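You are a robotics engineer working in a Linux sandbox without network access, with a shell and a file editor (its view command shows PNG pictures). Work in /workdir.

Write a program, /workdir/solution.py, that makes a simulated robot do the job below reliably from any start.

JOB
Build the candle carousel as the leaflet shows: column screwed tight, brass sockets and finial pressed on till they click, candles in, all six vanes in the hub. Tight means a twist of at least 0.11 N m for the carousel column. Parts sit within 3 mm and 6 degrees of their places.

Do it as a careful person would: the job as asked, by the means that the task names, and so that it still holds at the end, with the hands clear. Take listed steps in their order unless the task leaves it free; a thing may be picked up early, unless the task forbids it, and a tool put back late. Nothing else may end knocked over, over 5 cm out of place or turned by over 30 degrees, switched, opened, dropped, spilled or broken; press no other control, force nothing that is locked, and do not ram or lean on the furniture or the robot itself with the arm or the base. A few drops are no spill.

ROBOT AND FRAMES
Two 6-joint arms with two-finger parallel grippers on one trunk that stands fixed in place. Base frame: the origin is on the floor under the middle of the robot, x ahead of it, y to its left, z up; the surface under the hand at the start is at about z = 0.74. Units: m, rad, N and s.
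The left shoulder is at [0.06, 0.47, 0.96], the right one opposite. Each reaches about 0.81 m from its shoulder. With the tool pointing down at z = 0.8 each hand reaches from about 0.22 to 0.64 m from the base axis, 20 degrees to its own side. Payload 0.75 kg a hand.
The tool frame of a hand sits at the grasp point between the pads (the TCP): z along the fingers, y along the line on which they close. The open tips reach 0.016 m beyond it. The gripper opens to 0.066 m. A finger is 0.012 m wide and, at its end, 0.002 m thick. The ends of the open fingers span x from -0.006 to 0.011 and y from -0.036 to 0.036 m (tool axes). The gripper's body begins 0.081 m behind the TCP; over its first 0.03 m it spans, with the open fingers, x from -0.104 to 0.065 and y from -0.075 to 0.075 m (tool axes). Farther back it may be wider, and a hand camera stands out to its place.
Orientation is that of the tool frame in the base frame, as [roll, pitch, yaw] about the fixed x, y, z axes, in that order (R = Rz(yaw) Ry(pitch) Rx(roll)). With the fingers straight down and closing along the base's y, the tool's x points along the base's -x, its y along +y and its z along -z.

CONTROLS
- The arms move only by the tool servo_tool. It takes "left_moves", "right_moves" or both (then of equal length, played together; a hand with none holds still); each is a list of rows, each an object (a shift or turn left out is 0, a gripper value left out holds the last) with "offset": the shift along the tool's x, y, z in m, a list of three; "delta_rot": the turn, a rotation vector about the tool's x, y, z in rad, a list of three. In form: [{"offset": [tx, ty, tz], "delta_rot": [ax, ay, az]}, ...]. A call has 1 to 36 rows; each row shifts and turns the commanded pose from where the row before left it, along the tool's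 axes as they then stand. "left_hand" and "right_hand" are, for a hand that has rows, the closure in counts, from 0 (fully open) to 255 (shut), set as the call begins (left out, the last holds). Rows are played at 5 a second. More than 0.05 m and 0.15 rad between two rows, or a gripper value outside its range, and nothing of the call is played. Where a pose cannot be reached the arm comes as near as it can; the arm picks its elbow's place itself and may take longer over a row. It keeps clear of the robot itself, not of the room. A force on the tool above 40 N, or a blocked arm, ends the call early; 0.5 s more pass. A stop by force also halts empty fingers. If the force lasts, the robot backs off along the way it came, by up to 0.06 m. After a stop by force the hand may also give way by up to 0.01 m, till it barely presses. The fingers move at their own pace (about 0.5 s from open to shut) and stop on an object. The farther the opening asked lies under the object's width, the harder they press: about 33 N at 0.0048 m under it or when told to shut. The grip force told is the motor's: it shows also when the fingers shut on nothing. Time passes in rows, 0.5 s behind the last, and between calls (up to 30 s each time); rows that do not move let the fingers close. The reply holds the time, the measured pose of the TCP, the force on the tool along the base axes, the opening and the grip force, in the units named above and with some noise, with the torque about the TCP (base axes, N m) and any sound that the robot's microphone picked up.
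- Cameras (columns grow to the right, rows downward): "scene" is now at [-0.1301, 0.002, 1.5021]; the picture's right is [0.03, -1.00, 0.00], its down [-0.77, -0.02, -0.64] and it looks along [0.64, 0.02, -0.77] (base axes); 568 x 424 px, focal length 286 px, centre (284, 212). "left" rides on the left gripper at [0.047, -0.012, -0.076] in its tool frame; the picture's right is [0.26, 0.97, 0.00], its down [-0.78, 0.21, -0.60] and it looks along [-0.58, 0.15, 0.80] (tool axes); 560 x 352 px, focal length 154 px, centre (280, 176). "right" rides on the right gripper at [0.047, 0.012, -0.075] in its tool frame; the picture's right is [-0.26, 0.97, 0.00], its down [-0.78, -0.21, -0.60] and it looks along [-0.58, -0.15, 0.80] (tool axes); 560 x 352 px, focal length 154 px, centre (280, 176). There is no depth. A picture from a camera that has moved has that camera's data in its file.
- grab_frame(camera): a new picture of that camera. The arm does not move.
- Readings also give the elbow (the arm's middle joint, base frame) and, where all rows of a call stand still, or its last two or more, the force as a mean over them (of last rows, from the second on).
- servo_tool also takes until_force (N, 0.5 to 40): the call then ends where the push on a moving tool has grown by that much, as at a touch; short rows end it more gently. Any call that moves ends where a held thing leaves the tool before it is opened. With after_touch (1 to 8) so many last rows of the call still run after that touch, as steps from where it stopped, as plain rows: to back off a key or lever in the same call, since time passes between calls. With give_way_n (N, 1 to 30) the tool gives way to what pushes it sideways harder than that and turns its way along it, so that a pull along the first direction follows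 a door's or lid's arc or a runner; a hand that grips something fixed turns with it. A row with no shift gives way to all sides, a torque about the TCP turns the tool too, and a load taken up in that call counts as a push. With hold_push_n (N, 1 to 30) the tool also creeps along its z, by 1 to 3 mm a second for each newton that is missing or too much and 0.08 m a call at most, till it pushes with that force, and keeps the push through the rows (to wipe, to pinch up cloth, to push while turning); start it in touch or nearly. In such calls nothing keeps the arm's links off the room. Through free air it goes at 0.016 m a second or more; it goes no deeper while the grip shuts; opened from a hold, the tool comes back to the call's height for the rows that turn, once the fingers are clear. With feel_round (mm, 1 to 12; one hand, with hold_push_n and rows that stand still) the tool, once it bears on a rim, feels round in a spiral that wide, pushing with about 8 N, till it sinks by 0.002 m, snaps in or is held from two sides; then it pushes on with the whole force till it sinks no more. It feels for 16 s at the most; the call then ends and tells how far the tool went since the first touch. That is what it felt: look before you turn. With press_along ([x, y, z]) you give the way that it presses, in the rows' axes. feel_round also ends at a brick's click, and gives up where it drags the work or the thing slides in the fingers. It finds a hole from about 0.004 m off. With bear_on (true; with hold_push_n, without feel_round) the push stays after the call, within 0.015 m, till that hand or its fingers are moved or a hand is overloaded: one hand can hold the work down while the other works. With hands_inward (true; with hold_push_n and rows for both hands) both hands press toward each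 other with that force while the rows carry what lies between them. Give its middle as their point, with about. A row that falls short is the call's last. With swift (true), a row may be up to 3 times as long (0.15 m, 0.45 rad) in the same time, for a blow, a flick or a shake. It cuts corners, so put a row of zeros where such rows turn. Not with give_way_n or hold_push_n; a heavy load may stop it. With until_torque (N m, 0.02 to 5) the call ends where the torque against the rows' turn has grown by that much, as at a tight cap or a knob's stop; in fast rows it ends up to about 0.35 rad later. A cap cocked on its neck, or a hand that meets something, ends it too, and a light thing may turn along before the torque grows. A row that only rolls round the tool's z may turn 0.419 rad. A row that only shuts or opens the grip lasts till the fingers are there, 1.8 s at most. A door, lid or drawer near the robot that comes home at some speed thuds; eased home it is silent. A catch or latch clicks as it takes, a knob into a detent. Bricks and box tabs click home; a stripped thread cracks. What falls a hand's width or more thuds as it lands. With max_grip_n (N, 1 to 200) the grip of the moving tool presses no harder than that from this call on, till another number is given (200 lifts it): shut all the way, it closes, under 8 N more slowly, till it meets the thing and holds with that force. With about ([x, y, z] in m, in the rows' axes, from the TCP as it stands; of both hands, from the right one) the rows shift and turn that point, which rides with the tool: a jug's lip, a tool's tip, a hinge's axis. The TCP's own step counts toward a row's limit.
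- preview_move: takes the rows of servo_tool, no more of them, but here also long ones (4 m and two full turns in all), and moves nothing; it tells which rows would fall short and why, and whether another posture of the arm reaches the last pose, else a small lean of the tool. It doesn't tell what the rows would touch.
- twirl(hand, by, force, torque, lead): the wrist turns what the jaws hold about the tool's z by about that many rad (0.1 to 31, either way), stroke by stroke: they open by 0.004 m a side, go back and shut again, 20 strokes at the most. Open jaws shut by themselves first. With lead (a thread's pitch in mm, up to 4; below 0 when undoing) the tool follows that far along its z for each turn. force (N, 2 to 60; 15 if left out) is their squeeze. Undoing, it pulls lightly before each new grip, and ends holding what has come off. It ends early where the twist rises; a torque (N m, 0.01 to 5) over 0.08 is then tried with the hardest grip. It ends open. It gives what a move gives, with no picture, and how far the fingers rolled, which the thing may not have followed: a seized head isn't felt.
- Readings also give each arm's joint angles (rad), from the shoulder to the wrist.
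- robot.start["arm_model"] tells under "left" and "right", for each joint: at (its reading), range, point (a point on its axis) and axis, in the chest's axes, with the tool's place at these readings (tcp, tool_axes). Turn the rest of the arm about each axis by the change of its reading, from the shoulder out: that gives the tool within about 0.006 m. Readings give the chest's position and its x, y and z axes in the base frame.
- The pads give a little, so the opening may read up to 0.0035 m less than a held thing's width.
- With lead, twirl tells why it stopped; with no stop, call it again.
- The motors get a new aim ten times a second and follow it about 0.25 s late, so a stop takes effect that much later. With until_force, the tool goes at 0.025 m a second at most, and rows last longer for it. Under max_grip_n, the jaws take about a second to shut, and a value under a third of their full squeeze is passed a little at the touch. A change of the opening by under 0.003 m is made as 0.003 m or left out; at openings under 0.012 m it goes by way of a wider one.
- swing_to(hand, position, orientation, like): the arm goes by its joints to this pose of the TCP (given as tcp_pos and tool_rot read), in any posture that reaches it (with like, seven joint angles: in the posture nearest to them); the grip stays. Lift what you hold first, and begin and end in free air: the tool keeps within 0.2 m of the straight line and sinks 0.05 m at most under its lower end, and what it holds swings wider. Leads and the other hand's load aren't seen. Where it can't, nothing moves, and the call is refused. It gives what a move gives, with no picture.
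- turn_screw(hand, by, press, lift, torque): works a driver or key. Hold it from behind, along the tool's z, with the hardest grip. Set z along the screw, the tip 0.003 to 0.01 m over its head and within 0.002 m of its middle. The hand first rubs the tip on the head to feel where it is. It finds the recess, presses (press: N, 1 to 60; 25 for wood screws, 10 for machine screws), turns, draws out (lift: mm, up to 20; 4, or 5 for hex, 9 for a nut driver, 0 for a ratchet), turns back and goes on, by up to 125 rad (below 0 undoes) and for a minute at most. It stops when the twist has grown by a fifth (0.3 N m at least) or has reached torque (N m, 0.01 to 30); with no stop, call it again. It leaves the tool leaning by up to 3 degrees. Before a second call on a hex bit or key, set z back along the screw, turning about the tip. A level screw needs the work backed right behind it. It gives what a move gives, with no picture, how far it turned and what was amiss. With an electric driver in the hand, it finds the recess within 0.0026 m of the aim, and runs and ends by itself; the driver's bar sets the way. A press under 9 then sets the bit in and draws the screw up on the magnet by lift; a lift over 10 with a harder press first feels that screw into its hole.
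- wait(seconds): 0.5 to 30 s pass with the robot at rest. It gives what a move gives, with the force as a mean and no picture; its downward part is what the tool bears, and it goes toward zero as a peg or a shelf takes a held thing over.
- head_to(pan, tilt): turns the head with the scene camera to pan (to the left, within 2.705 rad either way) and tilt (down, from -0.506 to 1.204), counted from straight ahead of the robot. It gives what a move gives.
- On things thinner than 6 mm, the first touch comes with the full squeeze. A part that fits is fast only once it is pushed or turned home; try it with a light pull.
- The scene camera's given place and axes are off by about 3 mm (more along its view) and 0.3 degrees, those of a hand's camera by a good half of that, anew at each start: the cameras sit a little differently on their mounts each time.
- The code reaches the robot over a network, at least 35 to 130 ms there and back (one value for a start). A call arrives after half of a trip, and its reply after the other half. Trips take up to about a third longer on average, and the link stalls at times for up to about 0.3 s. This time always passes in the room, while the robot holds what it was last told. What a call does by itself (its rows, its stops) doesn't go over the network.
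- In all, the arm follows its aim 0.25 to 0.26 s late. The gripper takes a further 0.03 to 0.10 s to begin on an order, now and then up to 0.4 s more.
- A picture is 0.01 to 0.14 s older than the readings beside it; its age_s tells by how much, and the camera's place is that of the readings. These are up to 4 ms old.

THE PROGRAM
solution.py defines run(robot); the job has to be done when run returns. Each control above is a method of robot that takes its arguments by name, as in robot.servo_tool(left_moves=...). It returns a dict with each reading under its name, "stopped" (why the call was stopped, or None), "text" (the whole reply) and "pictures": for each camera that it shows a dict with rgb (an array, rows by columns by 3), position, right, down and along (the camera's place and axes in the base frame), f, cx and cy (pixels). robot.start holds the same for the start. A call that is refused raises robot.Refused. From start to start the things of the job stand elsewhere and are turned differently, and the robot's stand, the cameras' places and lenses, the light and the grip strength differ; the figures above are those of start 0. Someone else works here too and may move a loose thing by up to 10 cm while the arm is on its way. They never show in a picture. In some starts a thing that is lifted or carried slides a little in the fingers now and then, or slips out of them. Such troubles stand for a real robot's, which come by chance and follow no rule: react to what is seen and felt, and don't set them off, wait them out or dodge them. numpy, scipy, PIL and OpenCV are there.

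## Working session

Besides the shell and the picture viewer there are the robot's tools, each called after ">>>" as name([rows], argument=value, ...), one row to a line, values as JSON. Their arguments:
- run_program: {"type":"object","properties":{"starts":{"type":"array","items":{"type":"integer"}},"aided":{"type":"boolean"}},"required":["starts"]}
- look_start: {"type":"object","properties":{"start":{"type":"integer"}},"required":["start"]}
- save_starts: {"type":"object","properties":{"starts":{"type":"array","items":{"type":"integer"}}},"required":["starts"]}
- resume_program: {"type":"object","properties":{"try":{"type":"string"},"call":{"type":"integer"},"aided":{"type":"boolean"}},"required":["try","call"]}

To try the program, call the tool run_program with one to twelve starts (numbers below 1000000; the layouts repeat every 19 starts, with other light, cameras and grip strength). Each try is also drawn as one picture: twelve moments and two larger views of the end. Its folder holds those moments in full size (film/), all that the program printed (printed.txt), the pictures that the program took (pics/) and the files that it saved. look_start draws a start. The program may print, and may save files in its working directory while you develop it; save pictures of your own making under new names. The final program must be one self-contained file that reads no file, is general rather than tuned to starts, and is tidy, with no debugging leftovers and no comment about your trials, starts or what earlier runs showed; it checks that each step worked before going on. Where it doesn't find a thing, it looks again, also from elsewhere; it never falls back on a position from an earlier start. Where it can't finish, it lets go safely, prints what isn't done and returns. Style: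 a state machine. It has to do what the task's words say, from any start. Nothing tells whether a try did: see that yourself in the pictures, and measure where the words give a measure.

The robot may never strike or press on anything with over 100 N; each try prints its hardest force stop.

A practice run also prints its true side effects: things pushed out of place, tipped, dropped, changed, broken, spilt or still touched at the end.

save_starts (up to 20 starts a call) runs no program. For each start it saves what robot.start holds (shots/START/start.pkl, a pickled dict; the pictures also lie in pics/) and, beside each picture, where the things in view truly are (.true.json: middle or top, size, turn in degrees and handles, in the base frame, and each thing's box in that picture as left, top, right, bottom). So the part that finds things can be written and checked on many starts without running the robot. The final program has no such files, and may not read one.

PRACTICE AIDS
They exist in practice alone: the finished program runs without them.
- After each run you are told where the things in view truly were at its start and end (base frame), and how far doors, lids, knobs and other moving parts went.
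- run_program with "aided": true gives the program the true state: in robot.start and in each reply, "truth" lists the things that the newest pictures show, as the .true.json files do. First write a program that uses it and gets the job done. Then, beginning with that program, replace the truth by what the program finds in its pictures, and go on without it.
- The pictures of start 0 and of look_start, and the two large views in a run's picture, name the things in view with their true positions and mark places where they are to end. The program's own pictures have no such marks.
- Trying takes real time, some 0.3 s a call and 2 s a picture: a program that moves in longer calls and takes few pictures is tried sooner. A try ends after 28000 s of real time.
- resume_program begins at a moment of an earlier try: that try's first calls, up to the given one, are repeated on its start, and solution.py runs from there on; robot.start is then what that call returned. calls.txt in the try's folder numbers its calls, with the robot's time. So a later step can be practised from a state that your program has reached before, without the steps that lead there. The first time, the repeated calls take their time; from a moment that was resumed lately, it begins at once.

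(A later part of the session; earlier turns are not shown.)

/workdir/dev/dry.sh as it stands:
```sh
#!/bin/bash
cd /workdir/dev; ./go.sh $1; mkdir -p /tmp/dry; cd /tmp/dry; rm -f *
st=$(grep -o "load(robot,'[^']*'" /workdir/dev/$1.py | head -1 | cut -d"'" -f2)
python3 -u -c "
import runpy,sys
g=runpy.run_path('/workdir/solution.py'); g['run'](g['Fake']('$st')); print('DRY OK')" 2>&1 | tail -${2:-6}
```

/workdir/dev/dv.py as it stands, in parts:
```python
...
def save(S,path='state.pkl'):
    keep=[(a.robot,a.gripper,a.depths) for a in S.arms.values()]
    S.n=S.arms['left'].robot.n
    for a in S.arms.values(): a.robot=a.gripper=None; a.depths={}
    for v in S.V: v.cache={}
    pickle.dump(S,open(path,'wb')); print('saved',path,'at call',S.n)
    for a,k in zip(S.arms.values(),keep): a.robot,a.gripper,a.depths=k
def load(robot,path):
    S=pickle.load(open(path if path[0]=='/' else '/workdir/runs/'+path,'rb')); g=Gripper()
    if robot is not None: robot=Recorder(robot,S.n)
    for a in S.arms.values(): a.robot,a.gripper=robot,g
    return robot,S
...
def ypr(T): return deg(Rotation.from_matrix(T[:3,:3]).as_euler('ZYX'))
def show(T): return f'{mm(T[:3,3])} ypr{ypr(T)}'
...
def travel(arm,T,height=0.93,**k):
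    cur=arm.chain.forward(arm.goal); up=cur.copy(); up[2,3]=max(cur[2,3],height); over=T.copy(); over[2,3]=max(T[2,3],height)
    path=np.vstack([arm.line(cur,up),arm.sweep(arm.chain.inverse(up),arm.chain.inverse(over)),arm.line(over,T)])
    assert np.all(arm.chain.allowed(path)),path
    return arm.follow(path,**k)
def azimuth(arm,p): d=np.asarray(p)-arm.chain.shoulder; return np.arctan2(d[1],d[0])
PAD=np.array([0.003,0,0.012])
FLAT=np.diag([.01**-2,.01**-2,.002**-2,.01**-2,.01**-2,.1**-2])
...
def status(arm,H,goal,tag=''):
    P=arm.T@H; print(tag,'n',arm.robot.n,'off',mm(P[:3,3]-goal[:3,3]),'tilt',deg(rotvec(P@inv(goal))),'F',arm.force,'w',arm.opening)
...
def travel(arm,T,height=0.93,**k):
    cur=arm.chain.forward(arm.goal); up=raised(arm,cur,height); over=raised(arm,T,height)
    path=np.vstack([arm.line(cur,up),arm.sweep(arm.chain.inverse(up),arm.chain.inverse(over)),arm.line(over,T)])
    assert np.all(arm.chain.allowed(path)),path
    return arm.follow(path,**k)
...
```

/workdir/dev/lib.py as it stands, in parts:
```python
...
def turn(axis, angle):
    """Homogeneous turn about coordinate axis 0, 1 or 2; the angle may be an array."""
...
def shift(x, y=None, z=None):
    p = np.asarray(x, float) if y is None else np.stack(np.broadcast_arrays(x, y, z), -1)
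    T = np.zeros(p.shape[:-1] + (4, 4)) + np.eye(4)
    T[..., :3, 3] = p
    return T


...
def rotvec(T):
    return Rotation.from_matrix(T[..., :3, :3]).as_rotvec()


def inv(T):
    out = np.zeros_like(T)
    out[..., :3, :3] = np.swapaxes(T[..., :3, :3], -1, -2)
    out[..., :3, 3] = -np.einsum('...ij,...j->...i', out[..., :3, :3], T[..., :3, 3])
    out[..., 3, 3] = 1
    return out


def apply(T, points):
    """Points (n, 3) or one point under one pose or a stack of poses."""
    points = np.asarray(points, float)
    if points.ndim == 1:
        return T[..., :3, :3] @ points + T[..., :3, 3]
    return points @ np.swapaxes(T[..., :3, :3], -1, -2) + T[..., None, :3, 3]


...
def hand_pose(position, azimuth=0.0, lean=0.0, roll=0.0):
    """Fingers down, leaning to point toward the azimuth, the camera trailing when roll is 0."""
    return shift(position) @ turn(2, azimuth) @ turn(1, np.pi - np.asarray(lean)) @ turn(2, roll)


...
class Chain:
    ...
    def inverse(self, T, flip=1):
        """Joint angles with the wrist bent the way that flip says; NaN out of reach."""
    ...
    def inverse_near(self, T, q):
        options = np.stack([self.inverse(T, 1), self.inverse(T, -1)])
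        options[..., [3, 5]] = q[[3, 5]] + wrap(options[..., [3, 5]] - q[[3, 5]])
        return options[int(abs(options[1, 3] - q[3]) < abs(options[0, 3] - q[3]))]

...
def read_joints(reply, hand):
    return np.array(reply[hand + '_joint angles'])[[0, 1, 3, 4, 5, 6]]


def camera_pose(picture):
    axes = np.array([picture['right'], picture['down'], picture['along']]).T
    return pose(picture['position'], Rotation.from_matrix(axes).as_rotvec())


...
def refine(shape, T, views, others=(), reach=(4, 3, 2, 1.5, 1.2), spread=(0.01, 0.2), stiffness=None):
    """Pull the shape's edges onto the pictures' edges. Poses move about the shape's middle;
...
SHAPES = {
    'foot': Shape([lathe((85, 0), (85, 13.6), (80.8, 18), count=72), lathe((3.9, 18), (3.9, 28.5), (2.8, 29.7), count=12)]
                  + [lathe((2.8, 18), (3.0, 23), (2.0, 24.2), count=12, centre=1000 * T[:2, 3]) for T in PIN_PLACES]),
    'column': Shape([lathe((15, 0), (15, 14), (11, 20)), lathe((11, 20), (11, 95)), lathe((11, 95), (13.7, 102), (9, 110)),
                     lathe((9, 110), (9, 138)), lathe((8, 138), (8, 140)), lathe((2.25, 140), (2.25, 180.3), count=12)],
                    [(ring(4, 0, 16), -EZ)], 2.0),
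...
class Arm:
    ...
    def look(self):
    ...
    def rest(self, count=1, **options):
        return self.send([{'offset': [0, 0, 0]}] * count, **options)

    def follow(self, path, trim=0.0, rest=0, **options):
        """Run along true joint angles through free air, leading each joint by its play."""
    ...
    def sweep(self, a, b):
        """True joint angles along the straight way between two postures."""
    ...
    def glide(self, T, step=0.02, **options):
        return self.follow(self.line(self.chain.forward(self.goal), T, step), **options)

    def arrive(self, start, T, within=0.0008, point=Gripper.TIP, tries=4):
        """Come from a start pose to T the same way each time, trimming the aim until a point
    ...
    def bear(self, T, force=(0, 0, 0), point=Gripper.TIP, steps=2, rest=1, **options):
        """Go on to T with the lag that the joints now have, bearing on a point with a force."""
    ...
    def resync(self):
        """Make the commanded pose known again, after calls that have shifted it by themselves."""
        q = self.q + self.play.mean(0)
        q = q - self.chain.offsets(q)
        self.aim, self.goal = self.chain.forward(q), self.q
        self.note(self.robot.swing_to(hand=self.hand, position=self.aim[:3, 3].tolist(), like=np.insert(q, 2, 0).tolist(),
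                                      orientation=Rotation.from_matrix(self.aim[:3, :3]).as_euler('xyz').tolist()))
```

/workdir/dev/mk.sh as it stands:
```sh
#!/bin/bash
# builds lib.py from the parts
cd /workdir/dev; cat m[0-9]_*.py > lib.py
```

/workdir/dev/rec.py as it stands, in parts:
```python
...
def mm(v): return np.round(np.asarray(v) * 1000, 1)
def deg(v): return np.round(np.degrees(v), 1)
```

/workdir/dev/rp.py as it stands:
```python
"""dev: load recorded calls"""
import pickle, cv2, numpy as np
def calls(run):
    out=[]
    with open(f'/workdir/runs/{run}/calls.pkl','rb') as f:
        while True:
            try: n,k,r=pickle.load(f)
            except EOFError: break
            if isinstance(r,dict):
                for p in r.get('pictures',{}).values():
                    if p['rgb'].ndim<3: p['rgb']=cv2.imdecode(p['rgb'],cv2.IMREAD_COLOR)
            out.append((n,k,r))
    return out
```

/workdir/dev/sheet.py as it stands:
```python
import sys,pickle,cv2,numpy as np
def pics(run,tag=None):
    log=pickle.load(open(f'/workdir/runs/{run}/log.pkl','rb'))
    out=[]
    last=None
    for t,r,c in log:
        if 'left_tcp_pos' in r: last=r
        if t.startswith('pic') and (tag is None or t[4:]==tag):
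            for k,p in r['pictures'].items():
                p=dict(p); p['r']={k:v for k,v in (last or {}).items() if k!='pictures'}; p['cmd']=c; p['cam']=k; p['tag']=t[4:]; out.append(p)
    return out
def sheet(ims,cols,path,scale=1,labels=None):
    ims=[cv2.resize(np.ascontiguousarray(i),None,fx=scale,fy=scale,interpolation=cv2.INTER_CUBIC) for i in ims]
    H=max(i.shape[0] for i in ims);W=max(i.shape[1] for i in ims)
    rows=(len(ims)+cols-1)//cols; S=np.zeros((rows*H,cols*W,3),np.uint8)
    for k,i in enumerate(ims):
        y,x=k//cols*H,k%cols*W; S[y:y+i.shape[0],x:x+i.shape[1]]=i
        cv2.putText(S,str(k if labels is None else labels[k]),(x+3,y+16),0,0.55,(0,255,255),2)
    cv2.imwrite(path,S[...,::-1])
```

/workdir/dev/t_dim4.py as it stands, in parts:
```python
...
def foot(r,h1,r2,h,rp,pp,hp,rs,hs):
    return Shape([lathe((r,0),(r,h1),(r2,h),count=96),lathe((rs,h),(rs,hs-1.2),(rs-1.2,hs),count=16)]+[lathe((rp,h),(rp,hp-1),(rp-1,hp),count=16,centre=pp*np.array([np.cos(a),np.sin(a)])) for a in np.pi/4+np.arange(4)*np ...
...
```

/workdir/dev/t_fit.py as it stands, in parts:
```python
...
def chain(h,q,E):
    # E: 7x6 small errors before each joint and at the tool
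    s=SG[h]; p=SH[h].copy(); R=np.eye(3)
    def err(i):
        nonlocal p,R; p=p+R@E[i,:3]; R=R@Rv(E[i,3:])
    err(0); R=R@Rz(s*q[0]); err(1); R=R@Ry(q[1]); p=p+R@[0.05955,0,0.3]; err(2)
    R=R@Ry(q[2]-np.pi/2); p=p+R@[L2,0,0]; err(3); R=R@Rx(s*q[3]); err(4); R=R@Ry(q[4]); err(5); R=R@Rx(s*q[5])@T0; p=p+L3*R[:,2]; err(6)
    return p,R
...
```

```bash
cd /workdir/dev; python3 - <<'E'
from rp import *
import pickle
f=open('/workdir/runs/015_start6/calls.pkl','rb')
for n,k,r in calls('015_start6'):
    if n=='twirl': print(k); print(r['text']); print([x for x in r.keys()])
E
```

```text
{'hand': 'right', 'by': 6.28, 'force': 15, 'torque': 0.16, 'lead': 1.25}
t: 210.7
left_tcp_pos: [0.2485, 0.6595, 1.0506]
left_tool_rot: [-3.14, 0.099, -2.445]
left_ft_force: [0.6, 0.0, -3.0]
left_mean force: [0.77, 0.06, -3.19]
left_wrist_torque: [0.13, -0.06, 0.02]
left_gripper_width: 0.066
left_grip_force: 0.0
left_joint angles: [-0.796, -0.368, 0.0, 1.979, 0.012, 1.431, -0.101]
left_elbow: [0.0231, 0.433, 1.2613]
right_tcp_pos: [0.5068, -0.0897, 0.8748]
right_tool_rot: [3.131, -0.016, 0.792]
right_ft_force: [-0.2, 0.7, 0.4]
right_mean force: [0.33, 0.52, -0.35]
right_wrist_torque: [-0.02, -0.01, -0.01]
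right_gripper_width: 0.0655
right_grip_force: 0.1
right_joint angles: [0.709, 0.99, 0.0, 0.585, -0.009, 1.552, 3.058]
right_elbow: [0.2748, -0.2859, 1.0751]
chest position: [-0.0001, -0.0002, 0.9601]
chest axes: [[1.0, 0.0, 0.0], [0.0, 1.0, 0.0], [0.0, 0.0, 1.0]]
head pan, tilt: [-0.131, 1.031]
fingers rolled: 2.635
strokes: 4
['stopped', 'text', 't', 'left_tcp_pos', 'left_tool_rot', 'left_ft_force', 'left_mean force', 'left_wrist_torque', 'left_gripper_width', 'left_grip_force', 'left_joint angles', 'left_elbow', 'right_tcp_pos', 'right_tool_rot', 'right_ft_force', 'right_mean force', 'right_wrist_torque', 'right_gripper_width', 'right_grip_force', 'right_joint angles', 'right_elbow', 'chest position', 'chest axes', 'head pan, tilt', 'fingers rolled', 'strokes', 'truth', 'pictures']
{'hand': 'right', 'by': 6.28, 'force': 15, 'torque': 0.16, 'lead': 1.25}
t: 237.7
left_tcp_pos: [0.2485, 0.6596, 1.0507]
left_tool_rot: [-3.14, 0.101, -2.445]
left_ft_force: [1.1, 0.6, -2.4]
left_wrist_torque: [0.1, -0.07, -0.01]
left_gripper_width: 0.066
left_grip_force: 0.0
left_joint angles: [-0.796, -0.368, 0.0, 1.977, 0.012, 1.431, -0.101]
left_elbow: [0.0231, 0.433, 1.2613]
right_tcp_pos: [0.5089, -0.0927, 0.8882]
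right_tool_rot: [3.133, -0.016, 0.784]
right_ft_force: [-6.7, -4.5, -2.8]
right_wrist_torque: [0.11, -0.12, 0.02]
right_gripper_width: 0.0255
right_grip_force: 12.2
right_joint angles: [0.702, 0.986, 0.0, 0.545, -0.009, 1.593, 3.058]
right_elbow: [0.2761, -0.287, 1.0761]
chest position: [-0.0001, -0.0002, 0.9601]
chest axes: [[1.0, 0.0, -0.0001], [0.0, 1.0, 0.0], [0.0001, 0.0, 1.0]]
head pan, tilt: [-0.131, 1.031]
fingers rolled: 0.052
strokes: 3
stopped: the arm has no room for the strokes
['stopped', 'text', 't', 'left_tcp_pos', 'left_tool_rot', 'left_ft_force', 'left_wrist_torque', 'left_gripper_width', 'left_grip_force', 'left_joint angles', 'left_elbow', 'right_tcp_pos', 'right_tool_rot', 'right_ft_force', 'right_wrist_torque', 'right_gripper_width', 'right_grip_force', 'right_joint angles', 'right_elbow', 'chest position', 'chest axes', 'head pan, tilt', 'fingers rolled', 'strokes', 'truth', 'pictures']
{'hand': 'right', 'by': 6.28, 'force': 15, 'torque': 0.16, 'lead': 1.25}
t: 297.6
left_tcp_pos: [0.2485, 0.6596, 1.0508]
left_tool_rot: [-3.14, 0.101, -2.445]
left_ft_force: [0.3, -1.1, -0.6]
left_wrist_torque: [0.08, 0.0, -0.01]
left_gripper_width: 0.066
left_grip_force: 0.0
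left_joint angles: [-0.798, -0.368, 0.0, 1.977, 0.012, 1.433, -0.103]
left_elbow: [0.0231, 0.433, 1.2613]
right_tcp_pos: [0.5082, -0.0937, 0.881]
right_tool_rot: [-3.114, -0.002, 2.442]
right_ft_force: [2.4, 3.4, -0.3]
right_wrist_torque: [0.04, -0.11, -0.03]
right_gripper_width: 0.0655
right_grip_force: 0.0
right_joint angles: [0.7, 1.079, 0.0, 0.386, -0.002, 1.705, 1.398]
right_elbow: [0.2839, -0.2822, 1.049]
chest position: [-0.0001, -0.0002, 0.9601]
chest axes: [[1.0, 0.0, 0.0], [0.0, 1.0, 0.0], [0.0, 0.0, 1.0]]
head pan, tilt: [-0.131, 1.031]
stopped: the force on the tool changed by as much as was asked; the commanded pose is now the measured one
fingers rolled: 1.798
strokes: 2
['stopped', 'text', 't', 'left_tcp_pos', 'left_tool_rot', 'left_ft_force', 'left_wrist_torque', 'left_gripper_width', 'left_grip_force', 'left_joint angles', 'left_elbow', 'right_tcp_pos', 'right_tool_rot', 'right_ft_force', 'right_wrist_torque', 'right_gripper_width', 'right_grip_force', 'right_joint angles', 'right_elbow', 'chest position', 'chest axes', 'head pan, tilt', 'fingers rolled', 'strokes', 'truth', 'pictures']
```

View /workdir/runs/015_start6/a.png

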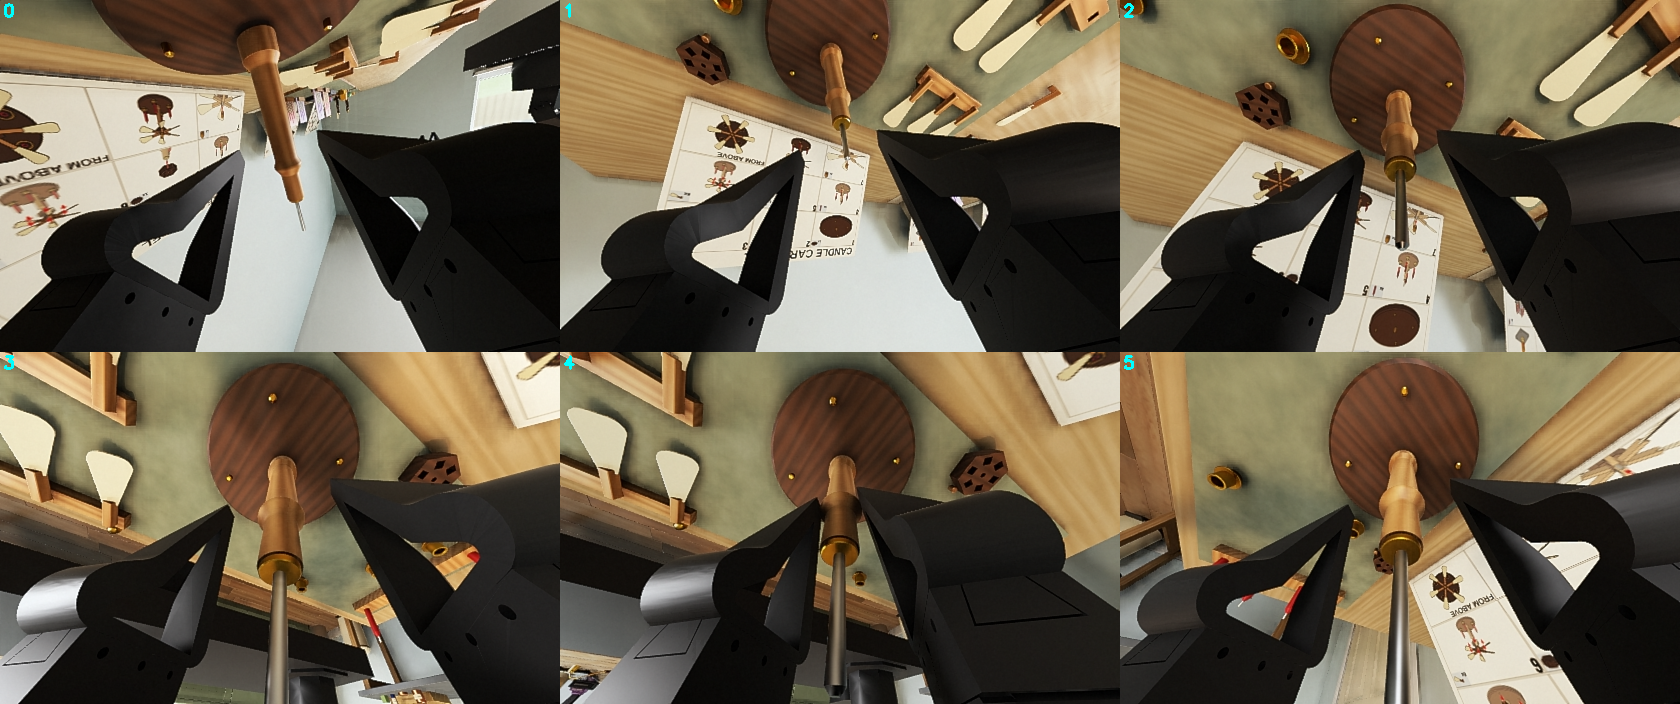

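```bash
cd /workdir/dev; cat > t3.py <<'E'
from dv import *
_,S=load(None,'010_start6/state.pkl')
Q=[]
for run in ('010_start6','011_start6','013_start6'):
  for n,k,r in calls(run):
    if n=='grab_frame' and k['camera']!='scene':
        h=k['camera']; c=S.arms[h].chain; T=camera_pose(r['pictures'][h])@inv(c.seat); q=c.inverse_near(T,read_joints(last,h)); Q.append(np.r_[h=='left',q,read_joints(last,h)])
    elif 'left_tcp_pos' in r: last=r
Q=np.array(Q); print(Q[-12:,1:7]); print(Q[-12:,7:])
st=2*np.pi/4096
for j in range(6):
    z=np.exp(2j*np.pi*Q[Q[:,0]==0,1+j]/st); print(j,abs(z.mean()),len(z))
R=np.array([read_joints(r,'right') for run in ('010_start6','011_start6','013_start6') for n,k,r in calls(run) if 'left_tcp_pos' in r and 'right_moves' in k])
print([round(abs(np.exp(2j*np.pi*R[:,j]/st).mean()),2) for j in range(6)],len(R))
for n,k,r in calls('011_start6'):
    if 'left_tcp_pos' in r: print(r['left_joint angles'],r['left_tcp_pos'],r['right_joint angles'],r['right_tcp_pos'])
E
python3 t3.py
```

```text
[[ 0.7055  0.5585  1.5609 -0.03    0.7299  0.0248]
 [ 0.7057  0.5893  1.5815 -0.0324  0.6799  0.0281]
 [ 0.7075  0.6088  1.5739 -0.0181  0.666   0.0212]
 [ 0.708   0.6231  1.5739 -0.023   0.6514  0.0169]
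 [ 0.7071  0.6304  1.5798 -0.0223  0.6417  0.019 ]
 [ 0.7068  0.5971  1.549  -0.0186  0.7187  0.0137]
 [ 0.9228  0.9195  0.9097  0.123   1.5432  0.6267]
 [ 0.9316  0.8141  0.9341  0.1379  1.6304  0.6648]
 [ 0.3674  0.8095  1.303   1.3897  1.2686 -2.0403]
 [ 0.3713  0.8934  1.3152  1.4327  1.2597 -2.142 ]
 [ 0.3785  0.9115  1.2936  1.4427  1.2566 -2.1375]
 [ 0.5132  0.6876  1.821   2.2328  0.831  -2.6265]]
[[ 0.705  0.559  1.562 -0.028  0.731  0.023]
 [ 0.705  0.59   1.583 -0.03   0.681  0.024]
 [ 0.707  0.609  1.574 -0.017  0.667  0.019]
 [ 0.709  0.623  1.574 -0.021  0.653  0.014]
 [ 0.707  0.63   1.58  -0.021  0.642  0.017]
 [ 0.707  0.597  1.55  -0.017  0.719  0.012]
 [ 0.923  0.918  0.911  0.124  1.543  0.627]
 [ 0.932  0.813  0.937  0.14   1.628  0.665]
 [ 0.368  0.81   1.304  1.388  1.269 -2.04 ]
 [ 0.372  0.892  1.314  1.429  1.26  -2.14 ]
 [ 0.379  0.911  1.293  1.44   1.257 -2.136]
 [ 0.513  0.688  1.82   2.227  0.831 -2.623]]
0 0.13694515364036028 28
1 0.13158358692403907 28
2 0.12132223762654643 28
3 0.1593743683445006 28
4 0.16252534524661533 28
5 0.1421171048138391 28
[np.float64(0.09), np.float64(0.1), np.float64(0.06), np.float64(0.05), np.float64(0.14), np.float64(0.11)] 55
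[-0.796, -0.367, 0.0, 1.979, 0.012, 1.431, -0.101] [0.2484, 0.6594, 1.05] [0.709, 0.08, 0.0, 2.334, -0.017, 0.433, 0.023] [0.3202, -0.2494, 0.8392]
[-0.796, -0.367, 0.0, 1.979, 0.012, 1.431, -0.101] [0.2484, 0.6594, 1.0501] [0.7, 0.188, 0.0, 2.313, -0.016, 0.349, 0.012] [0.3291, -0.2444, 0.8113]
[-0.796, -0.367, 0.0, 1.979, 0.012, 1.431, -0.101] [0.2484, 0.6594, 1.0501] [0.689, 0.302, 0.0, 2.29, -0.016, 0.244, 0.003] [0.3407, -0.2393, 0.7825]
[-0.796, -0.367, 0.0, 1.979, 0.012, 1.431, -0.101] [0.2484, 0.6594, 1.0501] [0.702, 0.297, 0.0, 2.309, -0.014, 0.25, 0.007] [0.3309, -0.2419, 0.7798]
[-0.796, -0.367, 0.0, 1.979, 0.012, 1.431, -0.101] [0.2484, 0.6594, 1.0501] [0.695, 0.304, 0.0, 2.299, 0.0, 0.248, -0.003] [0.3346, -0.2408, 0.7796]
[-0.796, -0.367, 0.0, 1.979, 0.012, 1.431, -0.101] [0.2484, 0.6594, 1.0501] [0.698, 0.304, 0.0, 2.299, 0.014, 0.244, -0.024] [0.3346, -0.2388, 0.7798]
[-0.796, -0.367, 0.0, 1.979, 0.012, 1.431, -0.101] [0.2484, 0.6594, 1.0501] [0.696, 0.187, 0.0, 2.278, -0.01, 0.391, -0.002] [0.3358, -0.2408, 0.8182]
[-0.796, -0.367, 0.0, 1.979, 0.012, 1.431, -0.101] [0.2484, 0.6594, 1.0501] [0.705, 0.559, 0.0, 1.562, -0.028, 0.731, 0.023] [0.4605, -0.134, 0.8348]
[-0.796, -0.367, 0.0, 1.979, 0.012, 1.431, -0.101] [0.2484, 0.6594, 1.0501] [0.705, 0.59, 0.0, 1.583, -0.03, 0.681, 0.024] [0.4593, -0.1352, 0.8153]
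[-0.796, -0.367, 0.0, 1.979, 0.012, 1.431, -0.101] [0.2484, 0.6594, 1.0501] [0.703, 0.614, 0.0, 1.569, -0.014, 0.668, 0.012] [0.4608, -0.1321, 0.8066]
[-0.796, -0.367, 0.0, 1.979, 0.012, 1.431, -0.101] [0.2484, 0.6594, 1.0501] [0.71, 0.607, 0.0, 1.576, -0.023, 0.672, 0.028] [0.4578, -0.1318, 0.8085]
[-0.796, -0.367, 0.0, 1.979, 0.012, 1.431, -0.101] [0.2484, 0.6594, 1.0502] [0.707, 0.609, 0.0, 1.574, -0.017, 0.667, 0.019] [0.4592, -0.1316, 0.8083]
[-0.796, -0.367, 0.0, 1.979, 0.012, 1.431, -0.101] [0.2484, 0.6594, 1.0502] [0.709, 0.618, 0.0, 1.574, -0.026, 0.663, 0.019] [0.4588, -0.1321, 0.8033]
[-0.796, -0.367, 0.0, 1.979, 0.012, 1.431, -0.101] [0.2484, 0.6594, 1.0502] [0.709, 0.62, 0.0, 1.574, -0.026, 0.66, 0.019] [0.4589, -0.1319, 0.8027]
[-0.796, -0.367, 0.0, 1.979, 0.012, 1.431, -0.101] [0.2484, 0.6594, 1.0502] [0.709, 0.621, 0.0, 1.574, -0.026, 0.658, 0.019] [0.4592, -0.1317, 0.8023]
[-0.796, -0.367, 0.0, 1.979, 0.012, 1.431, -0.101] [0.2484, 0.6594, 1.0502] [0.709, 0.623, 0.0, 1.574, -0.021, 0.653, 0.014] [0.4597, -0.1313, 0.8018]
[-0.796, -0.367, 0.0, 1.979, 0.012, 1.431, -0.101] [0.2484, 0.6594, 1.0502] [0.707, 0.623, 0.0, 1.574, -0.021, 0.651, 0.014] [0.4598, -0.1312, 0.8016]
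[-0.796, -0.367, 0.0, 1.979, 0.012, 1.431, -0.101] [0.2484, 0.6594, 1.0502] [0.707, 0.625, 0.0, 1.574, -0.021, 0.651, 0.014] [0.4598, -0.1311, 0.8006]
[-0.796, -0.367, 0.0, 1.979, 0.012, 1.431, -0.101] [0.2484, 0.6594, 1.0502] [0.707, 0.625, 0.0, 1.574, -0.019, 0.649, 0.01] [0.4598, -0.1311, 0.8003]
[-0.796, -0.367, 0.0, 1.979, 0.012, 1.431, -0.101] [0.2484, 0.6594, 1.0502] [0.707, 0.627, 0.0, 1.576, -0.016, 0.648, 0.007] [0.4597, -0.1316, 0.7999]
[-0.796, -0.367, 0.0, 1.979, 0.012, 1.431, -0.101] [0.2484, 0.6595, 1.0502] [0.707, 0.63, 0.0, 1.578, -0.016, 0.646, 0.009] [0.4588, -0.1321, 0.7969]
[-0.796, -0.367, 0.0, 1.979, 0.012, 1.431, -0.101] [0.2484, 0.6595, 1.0502] [0.707, 0.63, 0.0, 1.58, -0.021, 0.642, 0.017] [0.4588, -0.1322, 0.7966]
[-0.796, -0.367, 0.0, 1.979, 0.012, 1.431, -0.101] [0.2484, 0.6595, 1.0502] [0.709, 0.632, 0.0, 1.576, -0.023, 0.649, 0.019] [0.4587, -0.1319, 0.7967]
[-0.796, -0.367, 0.0, 1.979, 0.012, 1.431, -0.101] [0.2484, 0.6595, 1.0502] [0.709, 0.632, 0.0, 1.576, -0.023, 0.649, 0.019] [0.4589, -0.1318, 0.7969]
[-0.796, -0.367, 0.0, 1.979, 0.012, 1.431, -0.101] [0.2484, 0.6595, 1.0502] [0.707, 0.597, 0.0, 1.55, -0.017, 0.719, 0.012] [0.4599, -0.1315, 0.8188]
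```

```bash
cd /workdir; ls runs | tail -5
cd dev; python3 - <<'E'
from dv import *
# per-call jitter: commanded vs measured in calls with zero rows
for run in ('009_start9',):
    print(os.listdir('/workdir/runs/'+run))
E
```

```text
011_start6
012_start6
013_start6
014_start6
015_start6
['film', 'calls.txt', 'solution.py', 'printed.txt', 'pics', 'log.pkl', 'film.png']
```

```bash
cd /workdir/dev; cat > p4.py <<'E'
from dv import *
def run(robot):
    robot,S=load(robot,'010_start6/state.pkl'); arm=S.arms['right']; sh=SHAPES['column']; R=[v for v in S.V if v.camera=='right']
    S.foot=shift(.5049,-.0889,.7514)
    W=hand_pose(apply(S.foot,[0,0,.025]),azimuth(arm,S.foot[:3,3]),0.45,0)@shift(-PAD)
    travel(arm,W@shift(0,0,-0.04),rest=2,opening=0.03)
    print('miss',mm(arm.arrive(W@shift(0,0,-0.03),W,0.001)))
    arm.rest(5,opening=0); print('width',arm.opening); H=inv(arm.T)@S.foot
    goal=shift(.455,-.117,.7514); W2=goal@inv(H)
    arm.glide(shift(0,0,.025)@W,rest=2); status(arm,H,S.foot); v=arm.look(); f=refine(SHAPES['foot'],arm.T@H,[v]); print('held',show(inv(arm.T@H)@f.T),f.score)
    arm.glide(shift(0,0,.025)@W2,rest=2); status(arm,H,goal)
    arm.glide(W2,rest=2); status(arm,H,goal); arm.rest(3,opening=0.03); S.foot=arm.T@H
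    arm.glide(W2@shift(0,0,-.06),rest=2); V=[arm.look()]
    f=refine(SHAPES['foot'],shift(*S.foot[:2,3],.7514),V,stiffness=FLAT); S.foot=f.T; print('foot',show(f.T),f.score)
    T=shift(.2607,-.0664,.761)@turn(2,np.radians(16))@turn(1,np.radians(87.8))
    W=hand_pose(apply(T,[0,0,0.08]),np.radians(16),-0.25,0)@shift(-PAD+[0,0,.003]); G=inv(T)@W
    travel(arm,W@shift(0,0,-0.06),rest=2,opening=0.055)
    print('miss',mm(arm.arrive(W@shift(0,0,-0.03),W,0.001)))
    arm.rest(5,opening=0); print('width',arm.opening); H=inv(arm.T)@T
    arm.glide(shift(0,0,0.12)@W,rest=2); v2=arm.look()
    f=refine(sh,arm.T@H,[v2],spread=(0.002,0.05)); print('held',show(H),'->',show(inv(arm.T)@f.T),f.score); H=inv(arm.T)@f.T
    goal=shift(.385,-.20,.7514)@turn(2,np.radians(110)); W=goal@inv(H)
    travel(arm,shift(0,0,0.04)@W,height=0.94,rest=2)
    arm.glide(shift(0,0,0.008)@W,rest=2); status(arm,H,goal)
    arm.glide(shift(0,0,-0.003)@W,rest=2); status(arm,H,goal)
    T=arm.T@H; arm.rest(3,opening=0.055); arm.glide(W@shift(0,0,-.05),rest=2); V=[arm.look()]
    arm.glide(shift(0,0,0.13)@W@shift(0,0,-.05)); az=azimuth(arm,T[:3,3])
    T=shift(*T[:2,3],.7514); W=hand_pose(apply(T,[0,0,.134]),az,0,0)
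    arm.follow(arm.sweep(arm.goal,arm.chain.inverse(W@shift(0,0,-.08))),rest=2); V.append(arm.look())
    f=refine(sh,T,V,stiffness=FLAT); print('standing',show(f.T),f.score); T=shift(f.T[:3,3]); W=hand_pose(apply(T,[0,0,.134]),az,0,0)
    print('miss',mm(arm.arrive(W@shift(0,0,-0.03),W,0.0007)))
    arm.rest(5,opening=0); H=inv(arm.T)@T
    arm.glide(shift(0,0,0.06)@W,rest=2); V.append(arm.look())
    f=refine(sh,arm.T@H,V[-1:],spread=(0.002,0.05)); print('held',show(H),'->',show(inv(arm.T)@f.T),f.score); H=inv(arm.T)@f.T
    goal=S.foot@shift(0,0,.018); W=goal@inv(H)
    arm.glide(shift(0,0,0.04)@W,rest=2); V.append(arm.look())
    f=refine(SHAPES['foot'],S.foot,V[-1:],[(sh,arm.T@H)],stiffness=FLAT); print('foot',show(f.T),f.score); S.foot=shift(f.T[:3,3])@turn(2,np.radians(ypr(f.T)[0]))
    goal=S.foot@shift(0,0,.018); W=goal@inv(H)
    print('miss',mm(arm.arrive(shift(0,0,0.04)@W,shift(0,0,0.016)@W,0.0005,H[:3,3]))); V.append(arm.look())
    S.H,S.W,S.goal=H,W,goal; sheet([v.rgb for v in V],3,'a.png'); save(S)
E
./dry.sh p4 5
```

```text
held [ -0.  -0. 134.] ypr[-140.7    0.  -180. ] -> [ -0.  -0. 134.] ypr[-140.7    0.  -180. ] 0.0
foot [ 454.4 -115.7  751.4] ypr[0. 0. 0.] 0.0
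miss [-0. -0.  0.]
saved state.pkl at call 91
DRY OK
```

>>> resume_program(try="010_start6", call=55)

```text
start 6: the program ran to its end; ended at 159 s after 40 calls; force stops 0; side effects: cc column is still touched; picture: runs/016_start6/film.png
truly, at the start (base frame, m): carousel foot middle [0.503, -0.09, 0.766], turned -90.0 degrees; chime candle middle [0.343, -0.42, 0.79], turned -90.0 degrees; chime candle middle [0.413, -0.42, 0.79], turned -90.0 degrees; chime candle middle [0.483, -0.42, 0.79], turned -90.0 degrees; chime candle middle [0.553, -0.42, 0.79], turned -90.0 degrees; fan hub middle [0.587, -0.244, 0.761], turned 42.0 degrees; fan vane middle [0.42, 0.387, 0.746], turned 9.0 degrees; fan vane middle [0.363, 0.155, 0.764], turned 0.0 degrees; fan vane middle [0.363, 0.08, 0.764], turned 0.0 degrees; fan vane middle [0.518, 0.23, 0.764], turned 0.0 degrees; fan vane middle [0.518, 0.155, 0.764], turned 0.0 degrees; fan vane middle [0.518, 0.08, 0.764], turned 0.0 degrees; carousel column middle [0.346, -0.043, 0.764], turned 117.0 degrees; candle socket middle [0.335, -0.241, 0.763], turned -124.0 degrees; candle socket middle [0.444, -0.325, 0.763], turned 83.0 degrees; candle socket middle [0.504, -0.213, 0.763], turned -119.0 degrees
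truly, at the end (base frame, m): carousel foot middle [0.453, -0.121, 0.766], turned -90.0 degrees; chime candle middle [0.343, -0.42, 0.79], turned -90.0 degrees; chime candle middle [0.413, -0.42, 0.79], turned -90.0 degrees; chime candle middle [0.483, -0.42, 0.79], turned -90.0 degrees; chime candle middle [0.553, -0.42, 0.79], turned -90.0 degrees; fan hub middle [0.587, -0.244, 0.761], turned 42.0 degrees; fan vane middle [0.42, 0.387, 0.746], turned 9.0 degrees; fan vane middle [0.363, 0.155, 0.764], turned 0.0 degrees; fan vane middle [0.363, 0.08, 0.764], turned 0.0 degrees; fan vane middle [0.518, 0.23, 0.764], turned 0.0 degrees; fan vane middle [0.518, 0.155, 0.764], turned 0.0 degrees; fan vane middle [0.518, 0.08, 0.764], turned 0.0 degrees; carousel column middle [0.452, -0.12, 0.877], turned -81.0 degrees; candle socket middle [0.335, -0.241, 0.763], turned -124.0 degrees; candle socket middle [0.444, -0.325, 0.763], turned 83.0 degrees; candle socket middle [0.504, -0.213, 0.763], turned -119.0 degrees
miss [0.7 0.2 0. ]
width 0.007
 n 62 off [-4.8 -5.5  5.3] tilt [-1.5  1.7  0.3] F [ 0.05  0.02 -6.7 ] w 0.007
held [-0.2 -0.7 -0. ] ypr[-0.2 -1.   0.8] 0.7187135644329992
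 n 64 off [-3.4 -6.2  9.7] tilt [-1.3  1.3  0.1] F [ 5.54  4.39 -5.59] w 0.007
 n 65 off [ 0.4 -2.5  0.1] tilt [-0.1 -0.  -0. ] F [-0.81 -1.03  4.07] w 0.007
foot [ 454.4 -120.4  751.4] ypr[ 0.1  0.1 -0. ] 0.6704697241237758
miss [-0.3 -0.6 -0.5]
width 0.0205
held [79.5  1.1 30.6] ypr[-178.7  -73.5  179.1] -> [79.2  0.9 30. ] ypr[-178.7  -74.2  179.3] 0.5638896287826041
 n 75 off [ 3.  -0.5  8.5] tilt [-0.2 -0.4 -0.3] F [-4.34 -1.12  1.97] w 0.0205
 n 76 off [ 2.7 -0.7  0.1] tilt [-0.3 -0.2 -0.3] F [-5.06 -2.71  5.54] w 0.0205
standing [ 387.8 -199.4  751.4] ypr[-0.3  0.2 -0.1] 0.6347828960557467
miss [-0.1  0.2  0.3]
held [ -0.6  -0.1 133.4] ypr[-140.6   -0.  -179.7] -> [ -1.5  -0.3 133.4] ypr[-140.5    0.4 -179.8] 0.5723914967382797
foot [ 455.2 -120.1  751.7] ypr[-0.7  0.  -0.1] 0.660182700882889
miss [-0.5  1.   0.9]
saved state.pkl at call 95
```

```bash
cd /workdir/dev; cat > p5.py <<'E'
from dv import *
def run(robot):
    robot,S=load(robot,'016_start6/state.pkl'); arm=S.arms['right']; H,W,goal=S.H,S.W,S.goal; p=H[:3,3]
    rng=np.random.default_rng(0)
    def off(): return mm((arm.T@H)[:3,3]-goal[:3,3])
    for k,(dx,dy) in enumerate([(0,0),(1,0),(-1,0),(0,1),(0,-1),(1.5,1.5),(-1.5,1.5),(-1.5,-1.5),(1.5,-1.5),(0,0)]):
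        U=shift(dx/1000,dy/1000,0)@W
        arm.arrive(shift(0,0,0.035)@U,shift(0,0,0.016)@U,0.0005,p,tries=2); o=[off()]
        for z in (0.012,0.009,0.006,0.003):
            arm.bear(shift(0,0,z)@U,point=p,rest=1); o.append(off())
        print((dx,dy),*o)
    for dx,dy in [(1.5,1.5),(-1.5,1.5),(-2,-2),(2,-2)]:
        U=shift(dx/1000,dy/1000,0)@W
        arm.arrive(shift(0,0,0.035)@U,shift(0,0,0.014)@U,0.0005,p,tries=2); o=[off()]
        arm.rest(10,hold_push_n=8,feel_round=4); o.append(off()); print((dx,dy),*o,deg(rotvec(arm.T@inv(W))),arm.force)
        arm.resync(); arm.glide(shift(0,0,0.035)@W,rest=2); v=arm.look()
        f=refine(SHAPES['foot'],S.foot,[v],[(SHAPES['column'],arm.T@H)],stiffness=FLAT); g=refine(SHAPES['column'],arm.T@H,[v],spread=(0.002,0.05)); print('   foot',show(f.T),'held',show(inv(arm.T)@g.T))
E
./dry.sh p5 3
```

```text
(2, -2) [ 2. -2. 14.] [ 2. -2. 14.] [-0.  0.  0.] [1.3 1.1 1.7]
   foot [ 455.2 -120.1  751.7] ypr[-0.7  0.   0. ] held [ -1.5  -0.3 133.4] ypr[-140.5    0.4 -179.8]
DRY OK
```

>>> resume_program(try="016_start6", call=95)

```text
start 6: the program ran to its end; ended at 342 s after 84 calls; force stops 0; side effects: cc column is still touched; picture: runs/017_start6/film.png
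truly, at the start (base frame, m): carousel foot middle [0.503, -0.09, 0.766], turned -90.0 degrees; chime candle middle [0.343, -0.42, 0.79], turned -90.0 degrees; chime candle middle [0.413, -0.42, 0.79], turned -90.0 degrees; chime candle middle [0.483, -0.42, 0.79], turned -90.0 degrees; chime candle middle [0.553, -0.42, 0.79], turned -90.0 degrees; fan hub middle [0.587, -0.244, 0.761], turned 42.0 degrees; fan vane middle [0.42, 0.387, 0.746], turned 9.0 degrees; fan vane middle [0.363, 0.155, 0.764], turned 0.0 degrees; fan vane middle [0.363, 0.08, 0.764], turned 0.0 degrees; fan vane middle [0.518, 0.23, 0.764], turned 0.0 degrees; fan vane middle [0.518, 0.155, 0.764], turned 0.0 degrees; fan vane middle [0.518, 0.08, 0.764], turned 0.0 degrees; carousel column middle [0.346, -0.043, 0.764], turned 117.0 degrees; candle socket middle [0.335, -0.241, 0.763], turned -124.0 degrees; candle socket middle [0.444, -0.325, 0.763], turned 83.0 degrees; candle socket middle [0.504, -0.213, 0.763], turned -119.0 degrees
truly, at the end (base frame, m): carousel foot middle [0.453, -0.127, 0.766], turned -92.0 degrees; chime candle middle [0.343, -0.42, 0.79], turned -90.0 degrees; chime candle middle [0.413, -0.42, 0.79], turned -90.0 degrees; chime candle middle [0.483, -0.42, 0.79], turned -90.0 degrees; chime candle middle [0.553, -0.42, 0.79], turned -90.0 degrees; fan hub middle [0.587, -0.244, 0.761], turned 42.0 degrees; fan vane middle [0.42, 0.387, 0.746], turned 9.0 degrees; fan vane middle [0.363, 0.155, 0.764], turned 0.0 degrees; fan vane middle [0.363, 0.08, 0.764], turned 0.0 degrees; fan vane middle [0.518, 0.23, 0.764], turned 0.0 degrees; fan vane middle [0.518, 0.155, 0.764], turned 0.0 degrees; fan vane middle [0.518, 0.08, 0.764], turned 0.0 degrees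; carousel column middle [0.447, -0.126, 0.898], turned -75.0 degrees; candle socket middle [0.335, -0.241, 0.763], turned -124.0 degrees; candle socket middle [0.444, -0.325, 0.763], turned 83.0 degrees; candle socket middle [0.504, -0.213, 0.763], turned -119.0 degrees
(0, 0) [-1.1  0.2 16.9] [ 0.1  1.6 12.6] [ 0.1  1.7 11.8] [ 2.4  4.2 11.8] [ 4.6  6.1 11.3]
(1, 0) [ 2.5  1.3 16.4] [ 1.1  0.  10.6] [1.3 0.3 9.2] [1.9 0.5 7.2] [0.5 0.1 5.1]
(-1, 0) [-2.5 -1.3 11.2] [-3.5 -1.  12.2] [-2.4 -0.1 12.4] [-1.4  1.  11.1] [ 0.   2.3 11.1]
(0, 1) [-2.3 -0.8 13.1] [-0.6  1.7 11.2] [ 1.2  3.9 11.1] [ 1.8  4.6 11.1] [ 3.   6.  10.8]
(0, -1) [-0.4 -0.2 16.2] [-1.8 -1.1 11.4] [ 1.   1.5 11.2] [ 2.3  2.7 11.1] [ 2.9  3.1 11.1]
(1.5, 1.5) [ 3.   1.4 15.7] [ 0.9  2.3 11.2] [ 1.4  2.5 11.2] [ 3.   3.8 10.7] [ 3.4  4.3 10.6]
(-1.5, 1.5) [-1.9  1.2 17.1] [-1.3  2.  14.7] [-1.5  3.  11.1] [-1.6  2.9 11.1] [-0.1  4.1 11.4]
(-1.5, -1.5) [-0.  -1.  17.7] [-2.6 -1.8 11.4] [ 0.   0.8 11.3] [ 1.7  1.9 11.1] [ 2.8  3.5 10.8]
(1.5, -1.5) [ 3.7  1.  19.5] [ 0.7 -1.7 11.2] [ 2.6  0.1 11.1] [ 4.5  2.  10.8] [ 5.   2.6 10.7]
(0, 0) [-0.  -0.3 14.6] [-1.5 -0.2 11.4] [-1.2  0.1  9.5] [-1.4  0.7  6.6] [-1.6  0.5  3.7]
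   [158 servo_tool t=265.8] the right tool went since the first touch: [-0.0037, 0.0046, -0.0155]
(1.5, 1.5) [ 3.7  1.2 16.3] [-0.5  6.7 -4.9] [-0.   0.2  0.2] [-0.24 -0.85  9.29]
   foot [ 456.1 -123.7  750.9] ypr[-0.9 -0.2 -0.1] held [  1.2  -0.8 133.4] ypr[-140.6   -0.4  179.1]
   [164 servo_tool t=290.3] the right tool went since the first touch: [-0.0006, 0.0024, -0.0022]
(-1.5, 1.5) [-2.4  2.1 14.8] [ 1.3  6.7 -7.6] [ 0.2 -1.2  0.8] [ 1.18 -0.15  9.09]
   foot [ 456.1 -123.4  751. ] ypr[-0.6 -0.2 -0. ] held [ -0.3  -0.6 133.7] ypr[-140.6    0.2  179.7]
   [170 servo_tool t=314.9] the right tool went since the first touch: [0.0019, 0.0051, -0.0012]
(-2, -2) [-3.3 -1.8 13.2] [ 2.7  6.9 -8.2] [ 0.7 -1.   0.9] [1.07 0.35 9.  ]
   foot [ 456.1 -123.6  750.9] ypr[-1.1 -0.2 -0.1] held [  1.8  -0.7 133.6] ypr[-140.6   -0.7  179.3]
   [176 servo_tool t=339.6] the right tool went since the first touch: [-0.0009, 0.0036, -0.0008]
(2, -2) [ 3.9 -6.3 13. ] [ 6.8 -0.6 -9.8] [ 0.6 -0.9  0.8] [1.54 0.47 8.97]
   foot [ 455.5 -123.3  750.8] ypr[-1.1 -0.2 -0.1] held [  1.7  -1.1 134.4] ypr[-140.5   -0.4  179.1]
```

```bash
cd /workdir/dev; python3 - <<'E'
from dv import *
C=calls('017_start6')
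for i,(n,k,r) in enumerate(C):
    if i>56 and 'right_tcp_pos' in r: print(i+96,n,len(k.get('right_moves',[])),{a:b for a,b in k.items() if 'moves' not in a and a not in('like','orientation')},r['t'],r['right_tcp_pos'],r['right_tool_rot'],r['right_ft_force'],r['right_gripper_width'])
E
```

```text
153 servo_tool 3 {} 242.1 [0.453, -0.1219, 0.9124] [-3.12, -0.017, -2.477] [0.2, -1.1, 1.9] 0.0168
154 servo_tool 3 {} 243.3 [0.4528, -0.1214, 0.9095] [-3.121, -0.016, -2.475] [0.4, -0.3, 2.1] 0.0168
155 servo_tool 3 {} 244.5 [0.4526, -0.1216, 0.9066] [-3.121, -0.016, -2.475] [1.0, 1.5, 1.8] 0.0168
156 servo_tool 6 {} 246.3 [0.4537, -0.1249, 0.9151] [-3.12, -0.021, -2.479] [1.8, -0.1, 3.2] 0.0168
157 servo_tool 6 {} 248.2 [0.4573, -0.121, 0.9192] [-3.119, -0.012, -2.48] [1.7, 1.6, 1.7] 0.0168
158 servo_tool 10 {'hold_push_n': 8, 'feel_round': 4} 265.8 [0.4538, -0.1156, 0.898] [-3.123, -0.016, -2.475] [-4.9, -5.6, -1.7] 0.0168
159 swing_to 0 {'hand': 'right', 'position': [0.455196783228744, -0.11362519690433923, 0.9112505939824215]} 266.6 [0.4533, -0.1153, 0.8985] [-3.124, -0.018, -2.475] [2.3, 2.1, 0.3] 0.0168
160 servo_tool 5 {} 268.2 [0.4533, -0.1232, 0.9301] [-3.124, -0.029, -2.475] [-0.3, 0.4, -3.6] 0.0168
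162 servo_tool 5 {} 270.1 [0.4504, -0.1214, 0.9147] [-3.126, -0.017, -2.478] [2.7, 1.1, 1.8] 0.0168
163 servo_tool 6 {} 271.9 [0.4515, -0.12, 0.9177] [-3.119, -0.014, -2.476] [1.7, 2.5, 1.7] 0.0168
164 servo_tool 10 {'hold_push_n': 8, 'feel_round': 4} 290.3 [0.4525, -0.1162, 0.8953] [-3.112, 0.005, -2.463] [-0.2, -3.9, 9.2] 0.017
165 swing_to 0 {'hand': 'right', 'position': [0.4538988795025935, -0.114214562636715, 0.9085276424249324]} 291.2 [0.4525, -0.1162, 0.8953] [-3.112, 0.005, -2.464] [2.0, 1.4, 4.1] 0.017
166 servo_tool 5 {} 292.8 [0.4534, -0.1205, 0.9344] [-3.124, -0.025, -2.473] [1.1, 1.7, -2.6] 0.0168
168 servo_tool 5 {} 294.6 [0.4514, -0.1264, 0.9156] [-3.125, -0.021, -2.473] [2.7, 1.9, 2.3] 0.0168
169 servo_tool 6 {} 296.4 [0.4508, -0.1237, 0.9161] [-3.119, -0.016, -2.48] [1.3, 1.9, 2.1] 0.0168
170 servo_tool 10 {'hold_push_n': 8, 'feel_round': 4} 314.9 [0.4544, -0.1171, 0.8947] [-3.121, 0.007, -2.461] [0.8, 1.3, 9.8] 0.017
171 swing_to 0 {'hand': 'right', 'position': [0.4555649095600199, -0.11533695356729838, 0.9070402296581744]} 315.8 [0.4548, -0.1173, 0.8946] [-3.123, 0.008, -2.461] [1.4, 0.5, 4.6] 0.017
172 servo_tool 5 {} 317.4 [0.4515, -0.1229, 0.9299] [-3.124, -0.024, -2.479] [-0.3, 0.1, -3.6] 0.017
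174 servo_tool 5 {} 319.2 [0.4531, -0.1237, 0.9152] [-3.119, -0.021, -2.477] [1.6, 0.9, 2.3] 0.017
175 servo_tool 6 {} 321.0 [0.4587, -0.1291, 0.9159] [-3.128, -0.017, -2.476] [2.5, 1.1, 1.5] 0.017
176 servo_tool 10 {'hold_push_n': 8, 'feel_round': 4} 339.6 [0.4586, -0.1244, 0.8931] [-3.121, 0.005, -2.463] [-0.6, -2.1, 10.7] 0.017
177 swing_to 0 {'hand': 'right', 'position': [0.46022347107930983, -0.12227605985834404, 0.9067091853924032]} 340.5 [0.4583, -0.1246, 0.8932] [-3.121, 0.004, -2.459] [-1.2, -1.9, 1.4] 0.017
178 servo_tool 5 {} 342.1 [0.4548, -0.1215, 0.9327] [-3.126, -0.023, -2.475] [0.7, -0.1, -3.8] 0.017
```

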